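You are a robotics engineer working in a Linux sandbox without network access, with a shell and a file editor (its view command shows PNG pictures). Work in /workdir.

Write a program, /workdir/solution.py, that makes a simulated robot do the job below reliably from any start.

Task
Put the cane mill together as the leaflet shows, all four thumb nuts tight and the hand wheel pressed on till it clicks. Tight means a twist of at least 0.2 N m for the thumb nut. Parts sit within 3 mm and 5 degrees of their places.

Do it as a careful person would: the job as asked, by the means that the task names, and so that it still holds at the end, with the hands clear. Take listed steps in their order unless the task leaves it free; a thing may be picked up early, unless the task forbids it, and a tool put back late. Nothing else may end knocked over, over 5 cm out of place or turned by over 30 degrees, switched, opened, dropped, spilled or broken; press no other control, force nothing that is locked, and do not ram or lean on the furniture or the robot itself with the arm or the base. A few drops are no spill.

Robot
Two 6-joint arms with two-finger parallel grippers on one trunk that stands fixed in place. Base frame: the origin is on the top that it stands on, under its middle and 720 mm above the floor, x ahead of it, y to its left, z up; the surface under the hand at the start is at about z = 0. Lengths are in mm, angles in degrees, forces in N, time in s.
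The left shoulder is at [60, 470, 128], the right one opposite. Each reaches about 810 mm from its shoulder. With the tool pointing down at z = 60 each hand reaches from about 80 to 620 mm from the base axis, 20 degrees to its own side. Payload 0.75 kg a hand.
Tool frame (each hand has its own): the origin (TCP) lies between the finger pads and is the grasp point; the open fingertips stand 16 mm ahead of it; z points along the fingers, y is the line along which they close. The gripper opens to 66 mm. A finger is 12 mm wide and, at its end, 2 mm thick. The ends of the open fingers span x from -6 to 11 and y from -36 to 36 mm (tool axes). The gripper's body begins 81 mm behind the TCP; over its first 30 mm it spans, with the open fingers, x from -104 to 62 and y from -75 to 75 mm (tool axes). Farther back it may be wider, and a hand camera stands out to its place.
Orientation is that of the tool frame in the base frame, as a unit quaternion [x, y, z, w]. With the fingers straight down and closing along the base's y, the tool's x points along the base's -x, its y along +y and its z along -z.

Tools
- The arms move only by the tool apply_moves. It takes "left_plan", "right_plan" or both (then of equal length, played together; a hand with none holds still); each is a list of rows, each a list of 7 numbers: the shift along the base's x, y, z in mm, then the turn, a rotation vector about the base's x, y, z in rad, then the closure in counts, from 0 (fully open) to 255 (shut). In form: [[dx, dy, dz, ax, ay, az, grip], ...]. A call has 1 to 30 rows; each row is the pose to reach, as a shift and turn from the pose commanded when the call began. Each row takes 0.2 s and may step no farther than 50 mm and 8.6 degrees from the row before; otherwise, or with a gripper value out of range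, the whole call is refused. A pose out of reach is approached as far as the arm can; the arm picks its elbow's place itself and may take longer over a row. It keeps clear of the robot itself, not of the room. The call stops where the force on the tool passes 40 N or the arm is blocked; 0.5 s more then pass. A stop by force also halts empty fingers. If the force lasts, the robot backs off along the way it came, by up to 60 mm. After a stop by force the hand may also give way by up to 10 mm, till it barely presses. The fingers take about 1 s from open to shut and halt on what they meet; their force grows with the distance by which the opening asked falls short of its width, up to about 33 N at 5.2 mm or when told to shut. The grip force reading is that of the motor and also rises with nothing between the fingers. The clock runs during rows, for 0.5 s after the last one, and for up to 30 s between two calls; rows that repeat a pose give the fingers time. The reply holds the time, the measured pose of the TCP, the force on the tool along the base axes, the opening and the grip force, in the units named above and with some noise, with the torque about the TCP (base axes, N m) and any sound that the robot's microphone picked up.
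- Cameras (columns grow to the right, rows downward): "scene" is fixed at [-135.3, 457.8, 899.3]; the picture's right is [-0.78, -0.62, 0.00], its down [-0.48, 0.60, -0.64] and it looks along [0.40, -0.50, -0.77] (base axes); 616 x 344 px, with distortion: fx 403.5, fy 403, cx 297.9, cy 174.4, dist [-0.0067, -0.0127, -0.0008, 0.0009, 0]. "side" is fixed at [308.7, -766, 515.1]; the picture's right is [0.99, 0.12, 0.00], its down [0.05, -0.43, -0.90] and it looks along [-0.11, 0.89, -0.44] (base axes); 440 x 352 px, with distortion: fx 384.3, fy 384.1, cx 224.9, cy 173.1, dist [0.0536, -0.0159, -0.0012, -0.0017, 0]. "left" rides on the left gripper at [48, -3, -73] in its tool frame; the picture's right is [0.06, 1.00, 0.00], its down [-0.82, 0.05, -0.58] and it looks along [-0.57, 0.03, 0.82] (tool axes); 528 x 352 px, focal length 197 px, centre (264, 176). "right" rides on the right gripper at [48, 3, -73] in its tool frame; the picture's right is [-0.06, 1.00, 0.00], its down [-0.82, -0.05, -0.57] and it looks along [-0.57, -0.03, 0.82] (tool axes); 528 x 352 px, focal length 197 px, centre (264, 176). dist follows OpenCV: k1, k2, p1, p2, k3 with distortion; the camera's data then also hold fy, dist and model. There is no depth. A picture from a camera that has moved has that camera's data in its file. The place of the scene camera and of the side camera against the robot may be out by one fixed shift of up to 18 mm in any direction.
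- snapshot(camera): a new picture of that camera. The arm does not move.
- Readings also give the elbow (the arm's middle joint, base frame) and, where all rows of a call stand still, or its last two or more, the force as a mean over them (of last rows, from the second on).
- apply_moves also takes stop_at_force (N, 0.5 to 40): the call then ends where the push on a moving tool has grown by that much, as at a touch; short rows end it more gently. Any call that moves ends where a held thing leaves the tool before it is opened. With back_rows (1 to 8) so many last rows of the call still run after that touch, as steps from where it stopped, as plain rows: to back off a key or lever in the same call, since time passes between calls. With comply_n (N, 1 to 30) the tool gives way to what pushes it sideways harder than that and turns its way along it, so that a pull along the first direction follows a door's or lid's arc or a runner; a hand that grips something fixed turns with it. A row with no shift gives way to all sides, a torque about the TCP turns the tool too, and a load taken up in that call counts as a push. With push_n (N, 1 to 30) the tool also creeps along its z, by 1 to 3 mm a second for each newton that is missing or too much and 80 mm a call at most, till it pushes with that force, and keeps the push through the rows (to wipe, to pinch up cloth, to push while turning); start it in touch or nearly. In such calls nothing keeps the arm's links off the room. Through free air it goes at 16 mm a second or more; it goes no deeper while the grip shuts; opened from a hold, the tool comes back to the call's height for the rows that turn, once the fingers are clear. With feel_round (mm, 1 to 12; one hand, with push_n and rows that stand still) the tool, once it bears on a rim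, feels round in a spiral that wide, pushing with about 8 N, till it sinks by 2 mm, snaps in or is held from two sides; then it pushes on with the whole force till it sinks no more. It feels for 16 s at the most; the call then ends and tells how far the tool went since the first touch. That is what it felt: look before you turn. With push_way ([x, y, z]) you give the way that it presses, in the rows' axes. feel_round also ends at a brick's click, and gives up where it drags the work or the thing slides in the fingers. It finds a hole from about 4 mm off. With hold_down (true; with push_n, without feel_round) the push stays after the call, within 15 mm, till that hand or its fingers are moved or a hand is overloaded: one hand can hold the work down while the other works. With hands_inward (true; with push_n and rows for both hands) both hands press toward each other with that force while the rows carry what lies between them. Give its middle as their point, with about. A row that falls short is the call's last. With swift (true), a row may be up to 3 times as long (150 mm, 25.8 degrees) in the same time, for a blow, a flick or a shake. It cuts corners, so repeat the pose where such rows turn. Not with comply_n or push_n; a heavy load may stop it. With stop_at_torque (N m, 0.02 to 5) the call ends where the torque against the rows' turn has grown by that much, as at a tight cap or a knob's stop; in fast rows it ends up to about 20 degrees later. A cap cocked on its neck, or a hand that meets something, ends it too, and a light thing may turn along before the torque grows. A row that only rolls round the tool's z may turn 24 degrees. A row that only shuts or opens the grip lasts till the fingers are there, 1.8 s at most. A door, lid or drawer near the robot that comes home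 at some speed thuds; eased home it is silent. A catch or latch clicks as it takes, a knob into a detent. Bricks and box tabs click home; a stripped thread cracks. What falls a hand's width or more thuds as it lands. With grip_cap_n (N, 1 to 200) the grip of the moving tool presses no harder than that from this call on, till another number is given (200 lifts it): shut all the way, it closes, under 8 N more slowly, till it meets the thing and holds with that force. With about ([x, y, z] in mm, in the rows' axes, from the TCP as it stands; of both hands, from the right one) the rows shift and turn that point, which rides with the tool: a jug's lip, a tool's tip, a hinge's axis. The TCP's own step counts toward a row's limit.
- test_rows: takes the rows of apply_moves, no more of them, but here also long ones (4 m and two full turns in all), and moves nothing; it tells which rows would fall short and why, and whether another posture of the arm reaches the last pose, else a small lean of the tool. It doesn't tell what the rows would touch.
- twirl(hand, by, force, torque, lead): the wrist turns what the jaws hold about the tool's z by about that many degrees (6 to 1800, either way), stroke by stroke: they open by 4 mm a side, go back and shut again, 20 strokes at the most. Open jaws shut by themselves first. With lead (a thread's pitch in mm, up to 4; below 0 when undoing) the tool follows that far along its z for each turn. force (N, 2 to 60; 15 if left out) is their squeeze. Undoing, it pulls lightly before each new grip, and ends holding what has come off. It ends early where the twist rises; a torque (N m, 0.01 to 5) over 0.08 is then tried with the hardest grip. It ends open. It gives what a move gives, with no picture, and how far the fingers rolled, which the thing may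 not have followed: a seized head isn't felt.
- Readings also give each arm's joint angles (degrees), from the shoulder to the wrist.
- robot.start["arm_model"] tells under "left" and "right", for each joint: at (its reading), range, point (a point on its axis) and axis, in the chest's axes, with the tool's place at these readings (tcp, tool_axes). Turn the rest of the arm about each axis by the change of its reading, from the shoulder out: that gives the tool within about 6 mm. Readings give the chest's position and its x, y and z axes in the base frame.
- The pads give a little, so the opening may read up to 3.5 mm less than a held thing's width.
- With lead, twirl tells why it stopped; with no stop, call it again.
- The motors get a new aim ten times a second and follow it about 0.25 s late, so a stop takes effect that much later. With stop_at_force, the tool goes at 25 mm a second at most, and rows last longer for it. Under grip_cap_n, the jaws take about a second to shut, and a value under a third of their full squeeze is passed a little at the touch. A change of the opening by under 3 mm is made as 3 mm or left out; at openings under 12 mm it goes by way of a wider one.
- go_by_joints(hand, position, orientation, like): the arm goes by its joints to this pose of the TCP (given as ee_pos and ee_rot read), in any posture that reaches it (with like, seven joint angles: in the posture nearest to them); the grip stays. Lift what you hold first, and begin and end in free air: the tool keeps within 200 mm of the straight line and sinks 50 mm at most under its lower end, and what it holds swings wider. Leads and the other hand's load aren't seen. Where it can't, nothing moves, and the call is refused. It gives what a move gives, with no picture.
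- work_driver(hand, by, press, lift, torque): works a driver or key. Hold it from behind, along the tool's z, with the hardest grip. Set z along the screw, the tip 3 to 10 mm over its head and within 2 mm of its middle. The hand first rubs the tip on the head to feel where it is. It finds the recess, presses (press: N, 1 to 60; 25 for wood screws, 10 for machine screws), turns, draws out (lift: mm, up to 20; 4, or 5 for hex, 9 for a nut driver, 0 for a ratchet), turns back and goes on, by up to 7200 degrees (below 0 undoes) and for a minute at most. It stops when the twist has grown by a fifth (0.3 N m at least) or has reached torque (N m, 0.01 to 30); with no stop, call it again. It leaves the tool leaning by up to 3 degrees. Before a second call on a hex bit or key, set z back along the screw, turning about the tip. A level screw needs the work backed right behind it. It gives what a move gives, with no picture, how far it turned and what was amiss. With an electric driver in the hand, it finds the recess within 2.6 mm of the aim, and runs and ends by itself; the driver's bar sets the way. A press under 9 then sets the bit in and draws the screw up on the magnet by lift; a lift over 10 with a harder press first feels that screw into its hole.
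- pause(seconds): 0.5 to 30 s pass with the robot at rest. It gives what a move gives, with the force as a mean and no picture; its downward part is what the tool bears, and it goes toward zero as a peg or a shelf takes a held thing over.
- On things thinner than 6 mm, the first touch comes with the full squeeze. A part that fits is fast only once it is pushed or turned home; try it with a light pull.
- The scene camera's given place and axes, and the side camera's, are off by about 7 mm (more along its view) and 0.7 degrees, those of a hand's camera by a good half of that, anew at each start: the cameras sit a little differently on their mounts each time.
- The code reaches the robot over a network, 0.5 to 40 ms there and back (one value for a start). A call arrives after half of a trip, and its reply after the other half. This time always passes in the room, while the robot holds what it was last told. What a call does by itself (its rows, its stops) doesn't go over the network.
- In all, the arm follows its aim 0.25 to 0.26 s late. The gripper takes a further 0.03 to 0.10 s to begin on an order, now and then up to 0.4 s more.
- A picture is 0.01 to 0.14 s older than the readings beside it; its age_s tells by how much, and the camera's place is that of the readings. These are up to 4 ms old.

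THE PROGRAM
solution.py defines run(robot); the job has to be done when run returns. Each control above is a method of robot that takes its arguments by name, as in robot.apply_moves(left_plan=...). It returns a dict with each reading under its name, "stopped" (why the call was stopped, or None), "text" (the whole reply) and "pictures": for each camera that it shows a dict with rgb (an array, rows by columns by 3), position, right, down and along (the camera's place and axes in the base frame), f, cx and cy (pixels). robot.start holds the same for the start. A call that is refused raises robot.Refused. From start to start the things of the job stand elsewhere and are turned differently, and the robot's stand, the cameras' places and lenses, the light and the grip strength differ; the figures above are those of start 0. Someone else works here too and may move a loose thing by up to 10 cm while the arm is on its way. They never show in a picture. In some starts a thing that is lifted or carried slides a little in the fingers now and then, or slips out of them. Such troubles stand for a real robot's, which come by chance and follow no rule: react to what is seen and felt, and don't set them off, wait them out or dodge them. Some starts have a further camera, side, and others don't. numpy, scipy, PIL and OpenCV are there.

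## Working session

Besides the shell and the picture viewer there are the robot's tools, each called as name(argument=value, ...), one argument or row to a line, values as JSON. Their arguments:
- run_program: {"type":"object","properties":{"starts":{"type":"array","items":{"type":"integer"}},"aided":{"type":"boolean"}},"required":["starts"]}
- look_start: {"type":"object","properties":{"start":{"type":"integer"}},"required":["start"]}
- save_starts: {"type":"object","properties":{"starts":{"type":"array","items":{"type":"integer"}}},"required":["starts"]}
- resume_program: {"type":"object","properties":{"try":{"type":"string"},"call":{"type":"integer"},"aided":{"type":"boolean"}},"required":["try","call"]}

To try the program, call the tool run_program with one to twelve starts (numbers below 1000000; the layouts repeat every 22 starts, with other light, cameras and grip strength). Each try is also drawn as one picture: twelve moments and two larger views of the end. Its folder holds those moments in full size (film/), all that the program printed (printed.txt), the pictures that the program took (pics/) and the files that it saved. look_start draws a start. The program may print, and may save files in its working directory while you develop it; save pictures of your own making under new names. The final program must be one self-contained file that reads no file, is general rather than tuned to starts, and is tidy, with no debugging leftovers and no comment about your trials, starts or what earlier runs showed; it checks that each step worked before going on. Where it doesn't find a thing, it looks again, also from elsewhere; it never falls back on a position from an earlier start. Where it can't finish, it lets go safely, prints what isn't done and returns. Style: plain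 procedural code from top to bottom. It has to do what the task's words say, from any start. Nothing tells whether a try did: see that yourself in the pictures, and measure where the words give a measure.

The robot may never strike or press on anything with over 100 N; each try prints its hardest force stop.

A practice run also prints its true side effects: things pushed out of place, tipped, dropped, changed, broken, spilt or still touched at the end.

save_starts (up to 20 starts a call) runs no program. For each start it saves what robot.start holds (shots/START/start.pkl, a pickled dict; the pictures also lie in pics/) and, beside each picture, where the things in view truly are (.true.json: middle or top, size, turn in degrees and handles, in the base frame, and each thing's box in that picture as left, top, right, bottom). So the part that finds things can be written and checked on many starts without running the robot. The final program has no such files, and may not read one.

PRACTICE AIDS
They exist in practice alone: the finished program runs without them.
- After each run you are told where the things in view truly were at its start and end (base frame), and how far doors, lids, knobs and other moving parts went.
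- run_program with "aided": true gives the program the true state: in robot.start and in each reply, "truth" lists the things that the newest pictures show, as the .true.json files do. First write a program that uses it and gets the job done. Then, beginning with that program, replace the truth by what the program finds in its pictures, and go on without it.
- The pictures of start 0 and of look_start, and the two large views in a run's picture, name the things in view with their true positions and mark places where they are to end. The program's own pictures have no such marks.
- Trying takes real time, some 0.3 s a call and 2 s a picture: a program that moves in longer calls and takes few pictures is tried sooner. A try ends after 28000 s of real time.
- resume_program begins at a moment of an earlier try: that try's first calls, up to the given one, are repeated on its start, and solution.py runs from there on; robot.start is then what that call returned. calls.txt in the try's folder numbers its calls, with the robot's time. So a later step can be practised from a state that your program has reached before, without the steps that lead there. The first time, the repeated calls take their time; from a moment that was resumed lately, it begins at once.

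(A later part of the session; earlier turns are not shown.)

run_program(
  starts=[68,69,70,71,72,73,75,76,77,78],
)

```text
start 68: the program ran to its end; ended at 1474 s after 1096 calls; force stops 0; side effects: none; picture: runs/048_start68/film.png
truly, at the start (base frame, mm): cane mill frame middle [265.0, 26.0, 93.0], turned -93.0 degrees; short roller middle [121.0, 260.0, 35.0], turned -3.0 degrees; long roller middle [195.0, 256.0, 35.0], turned -3.0 degrees; juice pan middle [302.0, 185.0, 24.0], turned -93.0 degrees; nylon block middle [313.0, 314.0, 33.0], turned -93.0 degrees; brass saddle middle [287.0, -127.0, 24.0], turned -93.0 degrees; nylon block middle [311.0, 259.0, 33.0], turned -93.0 degrees; brass saddle middle [152.0, -121.0, 24.0], turned -93.0 degrees; mill cover middle [285.0, -230.0, 23.0], turned -93.0 degrees; thumb nut middle [127.0, 123.0, 20.0], turned -93.0 degrees; thumb nut middle [124.0, 63.0, 20.0], turned -93.0 degrees; thumb nut middle [121.0, 3.0, 20.0], turned -93.0 degrees; thumb nut middle [118.0, -57.0, 20.0], turned -93.0 degrees; hand wheel middle [142.0, -225.0, 41.0], turned -93.0 degrees; cane mill leaflet middle [510.0, 26.0, 333.0], turned -90.0 degrees; cane mill board middle [220.0, 28.0, 12.0], turned -93.0 degrees
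truly, at the end (base frame, mm): cane mill frame middle [265.0, 27.0, 93.0], turned -93.0 degrees; short roller middle [265.0, 31.0, 86.0], turned -3.0 degrees; long roller middle [264.0, 18.0, 128.0], turned -3.0 degrees; juice pan middle [265.0, 26.0, 44.0], turned -93.0 degrees; nylon block middle [266.0, 67.0, 108.0], turned 87.0 degrees; brass saddle middle [267.0, 67.0, 141.0], turned 87.0 degrees; nylon block middle [262.0, -13.0, 108.0], turned -93.0 degrees; brass saddle middle [262.0, -14.0, 141.0], turned -93.0 degrees; mill cover middle [266.0, 26.0, 164.0], turned -93.0 degrees; thumb nut middle [240.0, 68.0, 165.0], turned 8.0 degrees; thumb nut middle [294.0, 65.0, 165.0], turned 84.0 degrees; thumb nut middle [236.0, -12.0, 165.0], turned 47.0 degrees; thumb nut middle [290.0, -15.0, 165.0], turned -179.0 degrees; hand wheel middle [260.0, -62.0, 127.0], turned -3.0 degrees; cane mill board middle [220.0, 29.0, 12.0], turned -93.0 degrees
The mill is put together.

start 69: the program ran to its end; ended at 1424 s after 1058 calls; force stops 0; side effects: none; picture: runs/048_start69/film.png
truly, at the start (base frame, mm): cane mill frame middle [260.0, 9.0, 93.0], turned -86.0 degrees; short roller middle [91.0, 225.0, 35.0], turned 4.0 degrees; long roller middle [165.0, 228.0, 35.0], turned 4.0 degrees; juice pan middle [279.0, 170.0, 24.0], turned -86.0 degrees; nylon block middle [275.0, 300.0, 33.0], turned -86.0 degrees; brass saddle middle [300.0, -141.0, 24.0], turned -86.0 degrees; nylon block middle [279.0, 246.0, 33.0], turned -86.0 degrees; brass saddle middle [165.0, -150.0, 24.0], turned -86.0 degrees; mill cover middle [310.0, -244.0, 23.0], turned -86.0 degrees; thumb nut middle [112.0, 89.0, 20.0], turned -86.0 degrees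; thumb nut middle [116.0, 29.0, 20.0], turned -86.0 degrees; thumb nut middle [120.0, -31.0, 20.0], turned -86.0 degrees; thumb nut middle [124.0, -91.0, 20.0], turned -86.0 degrees; hand wheel middle [167.0, -255.0, 41.0], turned -86.0 degrees; cane mill leaflet middle [511.0, 37.0, 333.0], turned -90.0 degrees; cane mill board middle [215.0, 6.0, 12.0], turned -86.0 degrees
truly, at the end (base frame, mm): cane mill frame middle [260.0, 9.0, 93.0], turned -86.0 degrees; short roller middle [259.0, 15.0, 86.0], turned 4.0 degrees; long roller middle [260.0, 1.0, 128.0], turned 4.0 degrees; juice pan middle [260.0, 10.0, 44.0], turned -86.0 degrees; nylon block middle [257.0, 49.0, 108.0], turned 94.0 degrees; brass saddle middle [256.0, 49.0, 141.0], turned 93.0 degrees; nylon block middle [262.0, -30.0, 108.0], turned -86.0 degrees; brass saddle middle [262.0, -31.0, 141.0], turned -86.0 degrees; mill cover middle [260.0, 8.0, 164.0], turned -86.0 degrees; thumb nut middle [230.0, 47.0, 165.0], turned 36.0 degrees; thumb nut middle [284.0, 51.0, 165.0], turned 31.0 degrees; thumb nut middle [235.0, -32.0, 165.0], turned -149.0 degrees; thumb nut middle [289.0, -29.0, 165.0], turned -154.0 degrees; hand wheel middle [263.0, -79.0, 129.0], turned -176.0 degrees; cane mill board middle [215.0, 6.0, 12.0], turned -86.0 degrees
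The mill is put together.

start 70: the program ran to its end; ended at 1467 s after 1110 calls; force stops 0; side effects: none; picture: runs/048_start70/film.png
truly, at the start (base frame, mm): cane mill frame middle [259.0, -30.0, 93.0], turned -89.0 degrees; short roller middle [100.0, 194.0, 35.0], turned 1.0 degrees; long roller middle [174.0, 194.0, 35.0], turned 1.0 degrees; juice pan middle [285.0, 130.0, 24.0], turned -89.0 degrees; nylon block middle [288.0, 261.0, 33.0], turned -89.0 degrees; brass saddle middle [292.0, -181.0, 24.0], turned -89.0 degrees; nylon block middle [289.0, 206.0, 33.0], turned -89.0 degrees; brass saddle middle [157.0, -184.0, 24.0], turned -89.0 degrees; mill cover middle [297.0, -284.0, 23.0], turned -89.0 degrees; thumb nut middle [115.0, 57.0, 20.0], turned -89.0 degrees; thumb nut middle [116.0, -3.0, 20.0], turned -89.0 degrees; thumb nut middle [118.0, -63.0, 20.0], turned -89.0 degrees; thumb nut middle [119.0, -123.0, 20.0], turned -89.0 degrees; hand wheel middle [154.0, -289.0, 41.0], turned -89.0 degrees; cane mill leaflet middle [496.0, 18.0, 333.0], turned -90.0 degrees; cane mill board middle [214.0, -31.0, 12.0], turned -89.0 degrees
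truly, at the end (base frame, mm): cane mill frame middle [259.0, -30.0, 93.0], turned -89.0 degrees; short roller middle [259.0, -24.0, 86.0], turned 1.0 degrees; long roller middle [259.0, -39.0, 128.0], turned 1.0 degrees; juice pan middle [259.0, -29.0, 44.0], turned -90.0 degrees; nylon block middle [258.0, 10.0, 108.0], turned -89.0 degrees; brass saddle middle [258.0, 9.0, 141.0], turned 91.0 degrees; nylon block middle [259.0, -70.0, 108.0], turned 91.0 degrees; brass saddle middle [259.0, -70.0, 141.0], turned -89.0 degrees; mill cover middle [258.0, -31.0, 164.0], turned 91.0 degrees; thumb nut middle [231.0, 9.0, 165.0], turned -63.0 degrees; thumb nut middle [285.0, 10.0, 165.0], turned 128.0 degrees; thumb nut middle [233.0, -71.0, 165.0], turned -141.0 degrees; thumb nut middle [287.0, -70.0, 165.0], turned 179.0 degrees; hand wheel middle [261.0, -119.0, 127.0], turned 1.0 degrees; cane mill board middle [214.0, -31.0, 12.0], turned -89.0 degrees
The mill is put together.

start 71: the program ran to its end; ended at 1545 s after 1110 calls; force stops 0; side effects: none; picture: runs/048_start71/film.png
truly, at the start (base frame, mm): cane mill frame middle [255.0, 32.0, 93.0], turned -89.0 degrees; short roller middle [98.0, 257.0, 35.0], turned 1.0 degrees; long roller middle [172.0, 256.0, 35.0], turned 1.0 degrees; juice pan middle [283.0, 192.0, 24.0], turned -89.0 degrees; nylon block middle [286.0, 322.0, 33.0], turned -89.0 degrees; brass saddle middle [287.0, -120.0, 24.0], turned -89.0 degrees; nylon block middle [287.0, 267.0, 33.0], turned -89.0 degrees; brass saddle middle [152.0, -121.0, 24.0], turned -89.0 degrees; mill cover middle [292.0, -223.0, 23.0], turned -89.0 degrees; thumb nut middle [112.0, 120.0, 20.0], turned -89.0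 degrees; thumb nut middle [113.0, 60.0, 20.0], turned -89.0 degrees; thumb nut middle [114.0, 0.0, 20.0], turned -89.0 degrees; thumb nut middle [115.0, -60.0, 20.0], turned -89.0 degrees; hand wheel middle [149.0, -226.0, 41.0], turned -89.0 degrees; cane mill leaflet middle [500.0, 12.0, 333.0], turned -88.0 degrees; cane mill board middle [210.0, 31.0, 12.0], turned -89.0 degrees
truly, at the end (base frame, mm): cane mill frame middle [255.0, 32.0, 93.0], turned -89.0 degrees; short roller middle [255.0, 39.0, 86.0], turned 1.0 degrees; long roller middle [255.0, 25.0, 128.0], turned 1.0 degrees; juice pan middle [255.0, 34.0, 44.0], turned -89.0 degrees; nylon block middle [255.0, 72.0, 108.0], turned 91.0 degrees; brass saddle middle [255.0, 72.0, 141.0], turned -89.0 degrees; nylon block middle [256.0, -7.0, 108.0], turned 91.0 degrees; brass saddle middle [255.0, -8.0, 141.0], turned 90.0 degrees; mill cover middle [254.0, 32.0, 164.0], turned 90.0 degrees; thumb nut middle [228.0, 72.0, 165.0], turned 14.0 degrees; thumb nut middle [282.0, 73.0, 165.0], turned -114.0 degrees; thumb nut middle [229.0, -8.0, 165.0], turned -105.0 degrees; thumb nut middle [283.0, -7.0, 165.0], turned 174.0 degrees; hand wheel middle [254.0, -56.0, 128.0], turned -179.0 degrees; cane mill board middle [210.0, 32.0, 12.0], turned -89.0 degrees
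The mill is put together.

start 72: the program ran to its end; ended at 1454 s after 1073 calls; force stops 0; side effects: none; picture: runs/048_start72/film.png
truly, at the start (base frame, mm): cane mill frame middle [259.0, 11.0, 93.0], turned -89.0 degrees; short roller middle [101.0, 236.0, 35.0], turned 1.0 degrees; long roller middle [175.0, 236.0, 35.0], turned 1.0 degrees; juice pan middle [286.0, 172.0, 24.0], turned -89.0 degrees; nylon block middle [289.0, 302.0, 33.0], turned -89.0 degrees; brass saddle middle [291.0, -140.0, 24.0], turned -89.0 degrees; nylon block middle [290.0, 247.0, 33.0], turned -89.0 degrees; brass saddle middle [156.0, -142.0, 24.0], turned -89.0 degrees; mill cover middle [295.0, -243.0, 23.0], turned -89.0 degrees; thumb nut middle [115.0, 99.0, 20.0], turned -89.0 degrees; thumb nut middle [116.0, 39.0, 20.0], turned -89.0 degrees; thumb nut middle [117.0, -21.0, 20.0], turned -89.0 degrees; thumb nut middle [118.0, -81.0, 20.0], turned -89.0 degrees; hand wheel middle [152.0, -247.0, 41.0], turned -89.0 degrees; cane mill leaflet middle [501.0, 20.0, 333.0], turned -93.0 degrees; cane mill board middle [214.0, 11.0, 12.0], turned -89.0 degrees
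truly, at the end (base frame, mm): cane mill frame middle [258.0, 12.0, 93.0], turned -89.0 degrees; short roller middle [258.0, 18.0, 86.0], turned 1.0 degrees; long roller middle [258.0, 3.0, 128.0], turned 1.0 degrees; juice pan middle [258.0, 13.0, 44.0], turned -90.0 degrees; nylon block middle [258.0, 52.0, 108.0], turned 91.0 degrees; brass saddle middle [258.0, 51.0, 141.0], turned 91.0 degrees; nylon block middle [259.0, -28.0, 108.0], turned -89.0 degrees; brass saddle middle [258.0, -29.0, 141.0], turned -89.0 degrees; mill cover middle [259.0, 12.0, 164.0], turned -89.0 degrees; thumb nut middle [231.0, 51.0, 165.0], turned -104.0 degrees; thumb nut middle [285.0, 52.0, 165.0], turned 22.0 degrees; thumb nut middle [232.0, -29.0, 165.0], turned 169.0 degrees; thumb nut middle [286.0, -28.0, 165.0], turned 48.0 degrees; hand wheel middle [258.0, -77.0, 127.0], turned -179.0 degrees; cane mill board middle [213.0, 11.0, 12.0], turned -89.0 degrees
The mill is put together.

start 73: the program ran to its end; ended at 1450 s after 1058 calls; force stops 0; side effects: none; picture: runs/048_start73/film.png
truly, at the start (base frame, mm): cane mill frame middle [267.0, -31.0, 93.0], turned -90.0 degrees; short roller middle [111.0, 195.0, 35.0], turned 0.0 degrees; long roller middle [185.0, 194.0, 35.0], turned 0.0 degrees; juice pan middle [296.0, 129.0, 24.0], turned -90.0 degrees; nylon block middle [300.0, 259.0, 33.0], turned -90.0 degrees; brass saddle middle [298.0, -183.0, 24.0], turned -90.0 degrees; nylon block middle [301.0, 204.0, 33.0], turned -90.0 degrees; brass saddle middle [163.0, -184.0, 24.0], turned -90.0 degrees; mill cover middle [301.0, -286.0, 23.0], turned -90.0 degrees; thumb nut middle [124.0, 58.0, 20.0], turned -90.0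 degrees; thumb nut middle [125.0, -2.0, 20.0], turned -90.0 degrees; thumb nut middle [125.0, -62.0, 20.0], turned -90.0 degrees; thumb nut middle [125.0, -122.0, 20.0], turned -90.0 degrees; hand wheel middle [158.0, -289.0, 41.0], turned -90.0 degrees; cane mill leaflet middle [499.0, 24.0, 333.0], turned -87.0 degrees; cane mill board middle [222.0, -32.0, 12.0], turned -90.0 degrees
truly, at the end (base frame, mm): cane mill frame middle [266.0, -31.0, 93.0], turned -90.0 degrees; short roller middle [266.0, -25.0, 86.0], turned 0.0 degrees; long roller middle [266.0, -38.0, 128.0], turned 0.0 degrees; juice pan middle [265.0, -29.0, 44.0], turned -90.0 degrees; nylon block middle [267.0, 10.0, 108.0], turned -90.0 degrees; brass saddle middle [266.0, 10.0, 141.0], turned -90.0 degrees; nylon block middle [266.0, -71.0, 108.0], turned 90.0 degrees; brass saddle middle [266.0, -71.0, 141.0], turned 90.0 degrees; mill cover middle [266.0, -32.0, 164.0], turned -90.0 degrees; thumb nut middle [239.0, 10.0, 165.0], turned 14.0 degrees; thumb nut middle [293.0, 9.0, 165.0], turned -169.0 degrees; thumb nut middle [239.0, -70.0, 165.0], turned -154.0 degrees; thumb nut middle [293.0, -71.0, 165.0], turned 25.0 degrees; hand wheel middle [264.0, -118.0, 128.0], turned 180.0 degrees; cane mill board middle [222.0, -31.0, 12.0], turned -90.0 degrees
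The mill is put together.

start 75: the program ran to its end; ended at 1446 s after 1086 calls; force stops 0; side effects: none; picture: runs/048_start75/film.png
truly, at the start (base frame, mm): cane mill frame middle [262.0, -13.0, 93.0], turned -86.0 degrees; short roller middle [93.0, 203.0, 35.0], turned 4.0 degrees; long roller middle [167.0, 206.0, 35.0], turned 4.0 degrees; juice pan middle [282.0, 148.0, 24.0], turned -86.0 degrees; nylon block middle [278.0, 278.0, 33.0], turned -86.0 degrees; brass saddle middle [302.0, -163.0, 24.0], turned -86.0 degrees; nylon block middle [282.0, 224.0, 33.0], turned -86.0 degrees; brass saddle middle [168.0, -172.0, 24.0], turned -86.0 degrees; mill cover middle [312.0, -266.0, 23.0], turned -86.0 degrees; thumb nut middle [115.0, 67.0, 20.0], turned -86.0 degrees; thumb nut middle [119.0, 7.0, 20.0], turned -86.0 degrees; thumb nut middle [123.0, -53.0, 20.0], turned -86.0 degrees; thumb nut middle [127.0, -113.0, 20.0], turned -86.0 degrees; hand wheel middle [170.0, -277.0, 41.0], turned -86.0 degrees; cane mill leaflet middle [492.0, 31.0, 333.0], turned -91.0 degrees; cane mill board middle [217.0, -16.0, 12.0], turned -86.0 degrees
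truly, at the end (base frame, mm): cane mill frame middle [262.0, -13.0, 93.0], turned -86.0 degrees; short roller middle [262.0, -9.0, 86.0], turned 4.0 degrees; long roller middle [263.0, -21.0, 128.0], turned 4.0 degrees; juice pan middle [263.0, -12.0, 44.0], turned -86.0 degrees; nylon block middle [259.0, 27.0, 108.0], turned -86.0 degrees; brass saddle middle [259.0, 26.0, 141.0], turned 94.0 degrees; nylon block middle [264.0, -54.0, 108.0], turned -86.0 degrees; brass saddle middle [265.0, -52.0, 141.0], turned -86.0 degrees; mill cover middle [263.0, -14.0, 164.0], turned 93.0 degrees; thumb nut middle [233.0, 25.0, 165.0], turned -60.0 degrees; thumb nut middle [287.0, 28.0, 165.0], turned -176.0 degrees; thumb nut middle [238.0, -55.0, 165.0], turned -92.0 degrees; thumb nut middle [292.0, -51.0, 165.0], turned 49.0 degrees; hand wheel middle [269.0, -102.0, 127.0], turned 4.0 degrees; cane mill board middle [217.0, -16.0, 12.0], turned -86.0 degrees
The mill is put together.

start 76: the program ran to its end; ended at 1504 s after 1147 calls; force stops 0; side effects: none; picture: runs/048_start76/film.png
truly, at the start (base frame, mm): cane mill frame middle [268.0, 28.0, 93.0], turned -88.0 degrees; short roller middle [104.0, 249.0, 35.0], turned 2.0 degrees; long roller middle [178.0, 250.0, 35.0], turned 2.0 degrees; juice pan middle [291.0, 190.0, 24.0], turned -88.0 degrees; nylon block middle [291.0, 320.0, 33.0], turned -88.0 degrees; brass saddle middle [304.0, -122.0, 24.0], turned -88.0 degrees; nylon block middle [293.0, 265.0, 33.0], turned -88.0 degrees; brass saddle middle [169.0, -128.0, 24.0], turned -88.0 degrees; mill cover middle [311.0, -225.0, 23.0], turned -88.0 degrees; thumb nut middle [122.0, 112.0, 20.0], turned -88.0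 degrees; thumb nut middle [125.0, 52.0, 20.0], turned -88.0 degrees; thumb nut middle [127.0, -8.0, 20.0], turned -88.0 degrees; thumb nut middle [130.0, -67.0, 20.0], turned -88.0 degrees; hand wheel middle [168.0, -232.0, 41.0], turned -88.0 degrees; cane mill leaflet middle [510.0, 16.0, 333.0], turned -89.0 degrees; cane mill board middle [223.0, 27.0, 12.0], turned -88.0 degrees
truly, at the end (base frame, mm): cane mill frame middle [267.0, 28.0, 93.0], turned -88.0 degrees; short roller middle [267.0, 34.0, 86.0], turned 2.0 degrees; long roller middle [267.0, 20.0, 128.0], turned 2.0 degrees; juice pan middle [268.0, 28.0, 44.0], turned -88.0 degrees; nylon block middle [265.0, 68.0, 108.0], turned -88.0 degrees; brass saddle middle [266.0, 69.0, 141.0], turned -88.0 degrees; nylon block middle [268.0, -11.0, 108.0], turned -88.0 degrees; brass saddle middle [268.0, -13.0, 141.0], turned 92.0 degrees; mill cover middle [268.0, 27.0, 164.0], turned -88.0 degrees; thumb nut middle [239.0, 67.0, 165.0], turned -44.0 degrees; thumb nut middle [293.0, 69.0, 165.0], turned 11.0 degrees; thumb nut middle [242.0, -13.0, 165.0], turned -167.0 degrees; thumb nut middle [296.0, -11.0, 165.0], turned 152.0 degrees; hand wheel middle [271.0, -61.0, 127.0], turned 2.0 degrees; cane mill board middle [223.0, 26.0, 12.0], turned -88.0 degrees
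The mill is put together.

start 77: the program ran to its end; ended at 1572 s after 1145 calls; force stops 0; side effects: none; picture: runs/048_start77/film.png
truly, at the start (base frame, mm): cane mill frame middle [260.0, 38.0, 93.0], turned -91.0 degrees; short roller middle [107.0, 266.0, 35.0], turned -1.0 degrees; long roller middle [181.0, 264.0, 35.0], turned -1.0 degrees; juice pan middle [291.0, 198.0, 24.0], turned -91.0 degrees; nylon block middle [297.0, 328.0, 33.0], turned -91.0 degrees; brass saddle middle [288.0, -114.0, 24.0], turned -91.0 degrees; nylon block middle [297.0, 273.0, 33.0], turned -91.0 degrees; brass saddle middle [153.0, -113.0, 24.0], turned -91.0 degrees; mill cover middle [290.0, -217.0, 23.0], turned -91.0 degrees; thumb nut middle [118.0, 129.0, 20.0], turned -91.0 degrees; thumb nut middle [118.0, 69.0, 20.0], turned -91.0 degrees; thumb nut middle [117.0, 9.0, 20.0], turned -91.0 degrees; thumb nut middle [117.0, -51.0, 20.0], turned -91.0 degrees; hand wheel middle [147.0, -218.0, 41.0], turned -91.0 degrees; cane mill leaflet middle [493.0, 27.0, 333.0], turned -90.0 degrees; cane mill board middle [215.0, 38.0, 12.0], turned -91.0 degrees
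truly, at the end (base frame, mm): cane mill frame middle [260.0, 38.0, 93.0], turned -91.0 degrees; short roller middle [259.0, 44.0, 86.0], turned -1.0 degrees; long roller middle [259.0, 30.0, 128.0], turned -1.0 degrees; juice pan middle [258.0, 40.0, 44.0], turned -90.0 degrees; nylon block middle [260.0, 79.0, 108.0], turned -91.0 degrees; brass saddle middle [259.0, 79.0, 141.0], turned -91.0 degrees; nylon block middle [259.0, -2.0, 108.0], turned -90.0 degrees; brass saddle middle [259.0, -1.0, 141.0], turned 90.0 degrees; mill cover middle [258.0, 39.0, 164.0], turned 89.0 degrees; thumb nut middle [233.0, 79.0, 165.0], turned 170.0 degrees; thumb nut middle [287.0, 78.0, 165.0], turned 8.0 degrees; thumb nut middle [232.0, -1.0, 165.0], turned -105.0 degrees; thumb nut middle [286.0, -2.0, 165.0], turned -62.0 degrees; hand wheel middle [258.0, -51.0, 127.0], turned -1.0 degrees; cane mill board middle [215.0, 39.0, 12.0], turned -91.0 degrees; cane mill leaflet middle [493.0, 27.0, 333.0], turned -90.0 degrees
The mill is put together.

start 78: the program ran to its end; ended at 1529 s after 1114 calls; force stops 0; side effects: none; picture: runs/048_start78/film.png
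truly, at the start (base frame, mm): cane mill frame middle [259.0, 21.0, 93.0], turned -92.0 degrees; short roller middle [112.0, 254.0, 35.0], turned -2.0 degrees; long roller middle [186.0, 250.0, 35.0], turned -2.0 degrees; juice pan middle [294.0, 180.0, 24.0], turned -92.0 degrees; nylon block middle [304.0, 310.0, 33.0], turned -92.0 degrees; brass saddle middle [284.0, -131.0, 24.0], turned -92.0 degrees; nylon block middle [302.0, 255.0, 33.0], turned -92.0 degrees; brass saddle middle [149.0, -127.0, 24.0], turned -92.0 degrees; mill cover middle [284.0, -234.0, 23.0], turned -92.0 degrees; thumb nut middle [120.0, 116.0, 20.0], turned -92.0 degrees; thumb nut middle [118.0, 56.0, 20.0], turned -92.0 degrees; thumb nut middle [116.0, -4.0, 20.0], turned -92.0 degrees; thumb nut middle [114.0, -64.0, 20.0], turned -92.0 degrees; hand wheel middle [141.0, -231.0, 41.0], turned -92.0 degrees; cane mill leaflet middle [492.0, -7.0, 333.0], turned -90.0 degrees; cane mill board middle [214.0, 23.0, 12.0], turned -92.0 degrees
truly, at the end (base frame, mm): cane mill frame middle [259.0, 22.0, 93.0], turned -92.0 degrees; short roller middle [259.0, 28.0, 86.0], turned -2.0 degrees; long roller middle [258.0, 14.0, 128.0], turned -2.0 degrees; juice pan middle [259.0, 22.0, 44.0], turned -92.0 degrees; nylon block middle [260.0, 62.0, 108.0], turned 88.0 degrees; brass saddle middle [260.0, 62.0, 141.0], turned 88.0 degrees; nylon block middle [257.0, -18.0, 108.0], turned -92.0 degrees; brass saddle middle [257.0, -19.0, 141.0], turned -92.0 degrees; mill cover middle [259.0, 22.0, 164.0], turned -92.0 degrees; thumb nut middle [234.0, 63.0, 165.0], turned 11.0 degrees; thumb nut middle [288.0, 61.0, 165.0], turned 94.0 degrees; thumb nut middle [231.0, -17.0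, 165.0], turned -152.0 degrees; thumb nut middle [285.0, -19.0, 165.0], turned 29.0 degrees; hand wheel middle [256.0, -67.0, 127.0], turned -2.0 degrees; cane mill board middle [214.0, 23.0, 12.0], turned -92.0 degrees
The mill is put together.
```

```bash
cd /workdir; cp -r src /tmp/src_v6; python3 dev/rep.py 048 2>&1 | tail -40; cat dev/hooks.py
```

```text
048_start68 1096 calls 1594s twist |8 4 16 30|27|30|28|35|36|37|35 wheel [ -1.1 -59.6 117.3]
    222 PLAN_SHIFTING 97.6s right cost 10.1 grip 0.1 skew 0,0 z[ 0.4 7.9 -56.7] goal [ 216.7 -132. 12.1]; 1057 wheel: snap; 1096 PRINT The mill is put together.
048_start69 1058 calls 1581s twist |21 38|39|28|32|41|31|35|17 38 wheel [ -0. -58.2 116.2]
    219 PLAN_SHIFTING 148.7s right cost 9.9 grip 0.1 skew 0,0 z[ -0.6 7.9 -56.7] goal [ 231.8 -152.4 12. ]; 1018 wheel: snap; 1058 PRINT The mill is put together.
048_start70 1110 calls 1579s twist |4 22 32|30|32|30|23|33|30|20 20 40 wheel [ -0.9 -61.9 117. ]
    124 PLAN_SHIFTING 14.6s left cost 4.1 grip 0.1 skew 0,0 z[ 0.2 -8. -56.7] goal [218.3 129.6 11.9]; 351 a pose is out of reach; 1071 wheel: snap; 1110 PRINT The mill is put together.
048_start71 1110 calls 1561s twist |30|36|30|31|36|29|26|33 wheel [ -0.8 -59.2 117.5]
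    223 PLAN_SHIFTING 114.1s right cost 10.2 grip 0.1 skew 0,0 z[ 5.7 -5.5 -56.7] goal [ 260.1 -127.2 11.9]; 296 the saddle has slid too far in the fingers; 1070 wheel: snap; 1110 PRINT The mill is put together.
048_start72 1073 calls 1558s twist |25|39|35|35|35|17 35|34|28 wheel [ -0.6 -60. 116.9]
    214 PLAN_SHIFTING 141.8s right cost 11.5 grip 0.1 skew 0,0 z[ -0.2 8. -56.7] goal [ 225.6 -169.4 12. ]; 737 the nut isn't seen where it should be; 752 FIND_AGAIN 12.8s nut [116.6 157.1 13.5] [-138. 148.6 1.2] ax[ 1.2 -10.4 56.3]; 1031 wheel: snap; 1073 PRINT The mill is put together.
048_start73 1058 calls 1490s twist |32|28|39|25|30|27|29|44 wheel [ -0.6 -58.3 117. ]
    125 PLAN_SHIFTING 17.9s left cost 4.0 grip 0.1 skew 0,0 z[ 0. -8. -56.7] goal [233.3 127.2 11.9]; 1019 wheel: snap; 1058 PRINT The mill is put together.
048_start75 1086 calls 1502s twist |35|31|24|30|35|30|49|27 wheel [ 0. -58.9 117.2]
    113 PLAN_SHIFTING 16.6s left cost 6.6 grip 0.1 skew 0,0 z[ 0.5 -8. -56.7] goal [217.5 142.7 12. ]; 159 the block slipped out of the fingers; 175 FIND_AGAIN 21.1s block [218.1 149.6 12. ] [-33.6 166.5 -0.5] t[0.1 0.1] y-88.6; 1045 wheel: snap; 1086 PRINT The mill is put together.
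048_start76 1147 calls 1670s twist |16 33|25|39|32|16 36|31|52|37 wheel [ -0.2 -58.7 116.5]
    222 PLAN_SHIFTING 160.0s right cost 13.2 grip 2.4 skew 0,0 z[ -1. 23.3 -52.3] goal [ 243.4 -132.3 12.1]; 1104 wheel: snap; 1147 PRINT The mill is put together.
048_start77 1145 calls 1640s twist |36|36|34|38|36|28|40|25 wheel [ -1.1 -59.4 117.3]
    209 PLAN_SHIFTING 157.8s right cost 7.6 grip 0.1 skew 0,0 z[ -5.6 5.6 -56.7] goal [255.4 -96.6 11.9]; 338 a pose is out of reach; 342 the cover slipped out of the fingers; 377 the nut slipped out of the fingers; 393 FIND_AGAIN 14.0s nut [107.7 77.1 12. ] [-142.8 33.8 -0.1] ax[-0. 0. 57.3]; 803 the nut slipped out of the fingers; 818 FIND_AGAIN 9.1s nut [108.9 129.6 12. ] [-141.9 86.7 -0.4] ax[-0.1 -0. 57.3]; 830 the nut slipped out of the fingers; 846 FIND_AGAIN 16.1s nut [124. 113.2 12. ] [-126.7 70.4 -0.5] ax[-0.1 -0. 57.3]; 1104 wheel: snap; 1145 PRINT The mill is put together.
048_start78 1114 calls 1599s twist |34|31|25|30|30|28|23|35 wheel [ -0.3 -58.3 116.9]
    51 the pan slipped out of the fingers; 66 FIND_AGAIN 19.0s pan [286.9 180.3 12. ] [ 23. 160.4 -0.3] t[ 0. -0.1] y0.8; 240 PLAN_SHIFTING 106.4s right cost 10.9 grip 0.1 skew 0,0 z[ 0.3 8. -56.7] goal [ 237.7 -138.3 11.9]; 1030 wheel: snap; 1070 the wheel doesn't sit right; 1114 PRINT The mill is put together.
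import pickle as _pickle, time as _time, sys as _sys, os as _os
np.set_printoptions(precision=1, suppress=True, linewidth=200)
_N=[0]; _T0=_time.time(); _OUT=open('trace.txt','w'); _LOOKS=open('looks.pkl','wb')
import builtins as _b
def _say(*a): _b.print(f'{_N[0]:4d} {_time.time()-_T0:4.0f}s',*a,file=_OUT,flush=True)
def _rel(t):
    T=inverse(where(world.frame))@where(t)
    if t.kind in('nut','wheel') or 'roller' in t.kind: return f'{T[:3,3]} ax{np.degrees(T[:3,2])}'
    return f'{T[:3,3]} t{np.degrees(T[:2,2])} y{(np.degrees(np.arctan2(T[1,0],T[0,0]))+90)%180-90:.1f}'
def _held():
    return ' '.join(f'{t.kind[:2]}{_rel(t)}' for t in world.things if is_arm(t.parent))
class _Log:
    def __init__(s,robot): s._r=robot; s.start=robot.start; s.Refused=robot.Refused
    def __getattr__(s,name):
        def call(**kw):
            r=getattr(s._r,name)(**kw)
            if name!='test_rows': _N[0]+=1
            s.last=r; return r
        return call
_KEYS=('clock','left','right','chest','stops so far')
_take=take_readings; _cur=[None]
def take_readings(r):
    _take(r); name,kw=_cur[0]; hs=[h for h in HANDS if h+'_plan' in kw or kw.get('hand')==h]
    opts={k:v for k,v in kw.items() if not k.endswith('_plan') and k not in('push_way','position','like','orientation','hand')}
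    notes=[l for l in r['text'].split('\n') if (not l.startswith(_KEYS) or 'reach' in l) and l!=r['stopped']]
    st=(r['stopped'] or '').split(';')[0].replace('the force on the tool changed by as much as was asked','TOUCH').replace('the torque grew by the amount asked','grew').replace(' (the readings are from after the stop)','').replace('stopped in ','')
    for h in hs or HANDS[:1]:
        rows=kw.get(h+'_plan',[[0]*7]); a=world.arms[h]
        _say('   ',name[:5] if name!='apply_moves' else '',h[0],len(rows),np.array(rows[-1][:3],float),'F',np.round(r[h+'_wrist_force']).astype(int),'w',a.opening,' '.join(f'{k[:7]}={v}' for k,v in opts.items()),_held() or where(a)[:3,3],'!' if (st and 'grew' not in st) or notes else '',st,' | '.join(notes))
_call=call
def call(name,**kw):
    _cur[0]=(name,kw); return _call(name,**kw)
_look=look
def look(arm,*a,**k):
    v=_look(arm,*a,**k)
    _pickle.dump((_N[0],arm.hand,v.at,v.focal,v.centre,[(t.kind,where(t),t.seen) for t in world.things],where(arm),arm.opening,cv2.imencode('.png',v.rgb)[1]),_LOOKS); _LOOKS.flush()
    _say('LOOK',arm.hand[0],' '.join(f"{t.kind[:2]}{'+' if t.seen else '-'}{t.match.quality*100:.0f}{'*' if t.parent is arm else ''}" for t in world.things if t.seen is not None),_held())
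    return v
def _wrap(name,show=lambda r,a:''):
    if name not in globals(): return
    f=globals()[name]
    def g(*a,**k):
        t=_time.time(); r=f(*a,**k); _say(name.upper(),f'{_time.time()-t:.1f}s',show(r,a)); return r
    globals()[name]=g
def _plan(p,a): return p and f"{p.arm.hand} cost {p.cost:.1f} grip {p.grip.cost:.1f} skew {p.grip.skew[1,3]:.0f},{p.grip.skew[1,2]*57:.0f} z{(p.goal@p.grip.at)[:3,2]*57.3} goal {p.goal[:3,3]}"
_wrap('plan_shifting',_plan)
_wrap('search',lambda r,a:f'{a[0]} '+(f'{r.quality:.2f} {r.at[:3,3]} {r.at[:3,2]}' if r else 'none'))
_wrap('pick_up',lambda r,a:f'{r} {a[0].kind} {_plan(a[1],0)} slip {gap(inverse(a[1].grip.at),a[0].local)*[1,1,1,57.3,57.3,57.3]}')
_wrap('let_go',lambda r,a:f'{a[0].kind} {a[0].seen} {_rel(a[0])} frame {where(world.frame)[:3,3]}')
_wrap('twist',lambda r,a:'%.2f'%r)
_wrap('plan_strokes',lambda r,a:f'{r[0].hand} {r[1:]}')
_wrap('found_on_way_in',lambda r,a:f'{r} {_rel(a[0].thing)}')
_wrap('find_again',lambda r,a:f'{a[0].kind} {where(a[0])[:3,3]} {_rel(a[0])}')
_ALL=[PAN,SHORT_ROLLER,*BLOCKS,LONG_ROLLER,*SADDLES,COVER,*NUTS,WHEEL]; _NJOB=len(JOB)
def _checkpoint():
    keep={k:v for k,v in vars(world).items() if k not in('robot','views','reply')}
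    for t in world.things: t.match=None
    _pickle.dump((keep,[{k:v for k,v in vars(s).items() if k in('thing','seat','arm','grip','clicked')} for s in _ALL],_N[0],_NJOB-len(JOB)),open(f'cp{_N[0]}.pkl','wb'))
_carry_out=carry_out
def carry_out(action,step):
    _checkpoint(); _say('STEP',action.__name__,step.name)
    if globals().get('_STOP')==step.name: raise SystemExit
    r=_carry_out(action,step)
    if action.__name__!='fit' and step.thing: _say('DONE',_rel(step.thing))
    return r
_recover=recover
def print(*a):
    _say(*(('TROUBLE',*a[1:]) if _sys.exc_info()[1] else ('PRINT',*a)))
    if not _sys.exc_info()[1]: _b.print(*a)
_run=run
def run(robot):
    robot=_Log(robot)
    try:
        if globals().get('_RESUME'):
            _cands=[_pickle.load(open(f,'rb')) for f in _RESUME]
            keep,steps,_N[0],*done=min(_cands,key=lambda c:sum(np.linalg.norm(c[0]['arms'][h].reading[:3,3]-robot.start[h+'_ee_pos']) for h in HANDS)); vars(world).update(keep); world.robot=robot; world.reply=robot.start
            for s,t in zip(_ALL,steps): vars(s).update(t if done else {'thing':t})
            for s in _ALL:
                for o in (s,s.thing):
                    if hasattr(o,'grip') and o.grip and not hasattr(o.grip,'skew'): o.grip.skew=np.eye(4); o.grip.opening=o.grip.width+20
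            world.heard=getattr(world,'heard','')
            del JOB[:done[0] if done else sum(t is not None for t in steps)]
            for t in world.things: t.shape=CLOSE_SHAPES[t.kind]; t.lost=False
            for a in world.arms.values():
                if not hasattr(a,'aimed'): aim_afresh(a)
            assemble()
            for a in world.arms.values(): park(a)
        else: _run(robot)
        _checkpoint()
    except SystemExit: pass
    except Exception:
        import traceback; e=_sys.exc_info(); _say('ERROR',repr(e[1]),[f'{f.name}:{f.lineno}' for f in traceback.extract_tb(e[2]) if f.name!='g'])
    _say('END')
```

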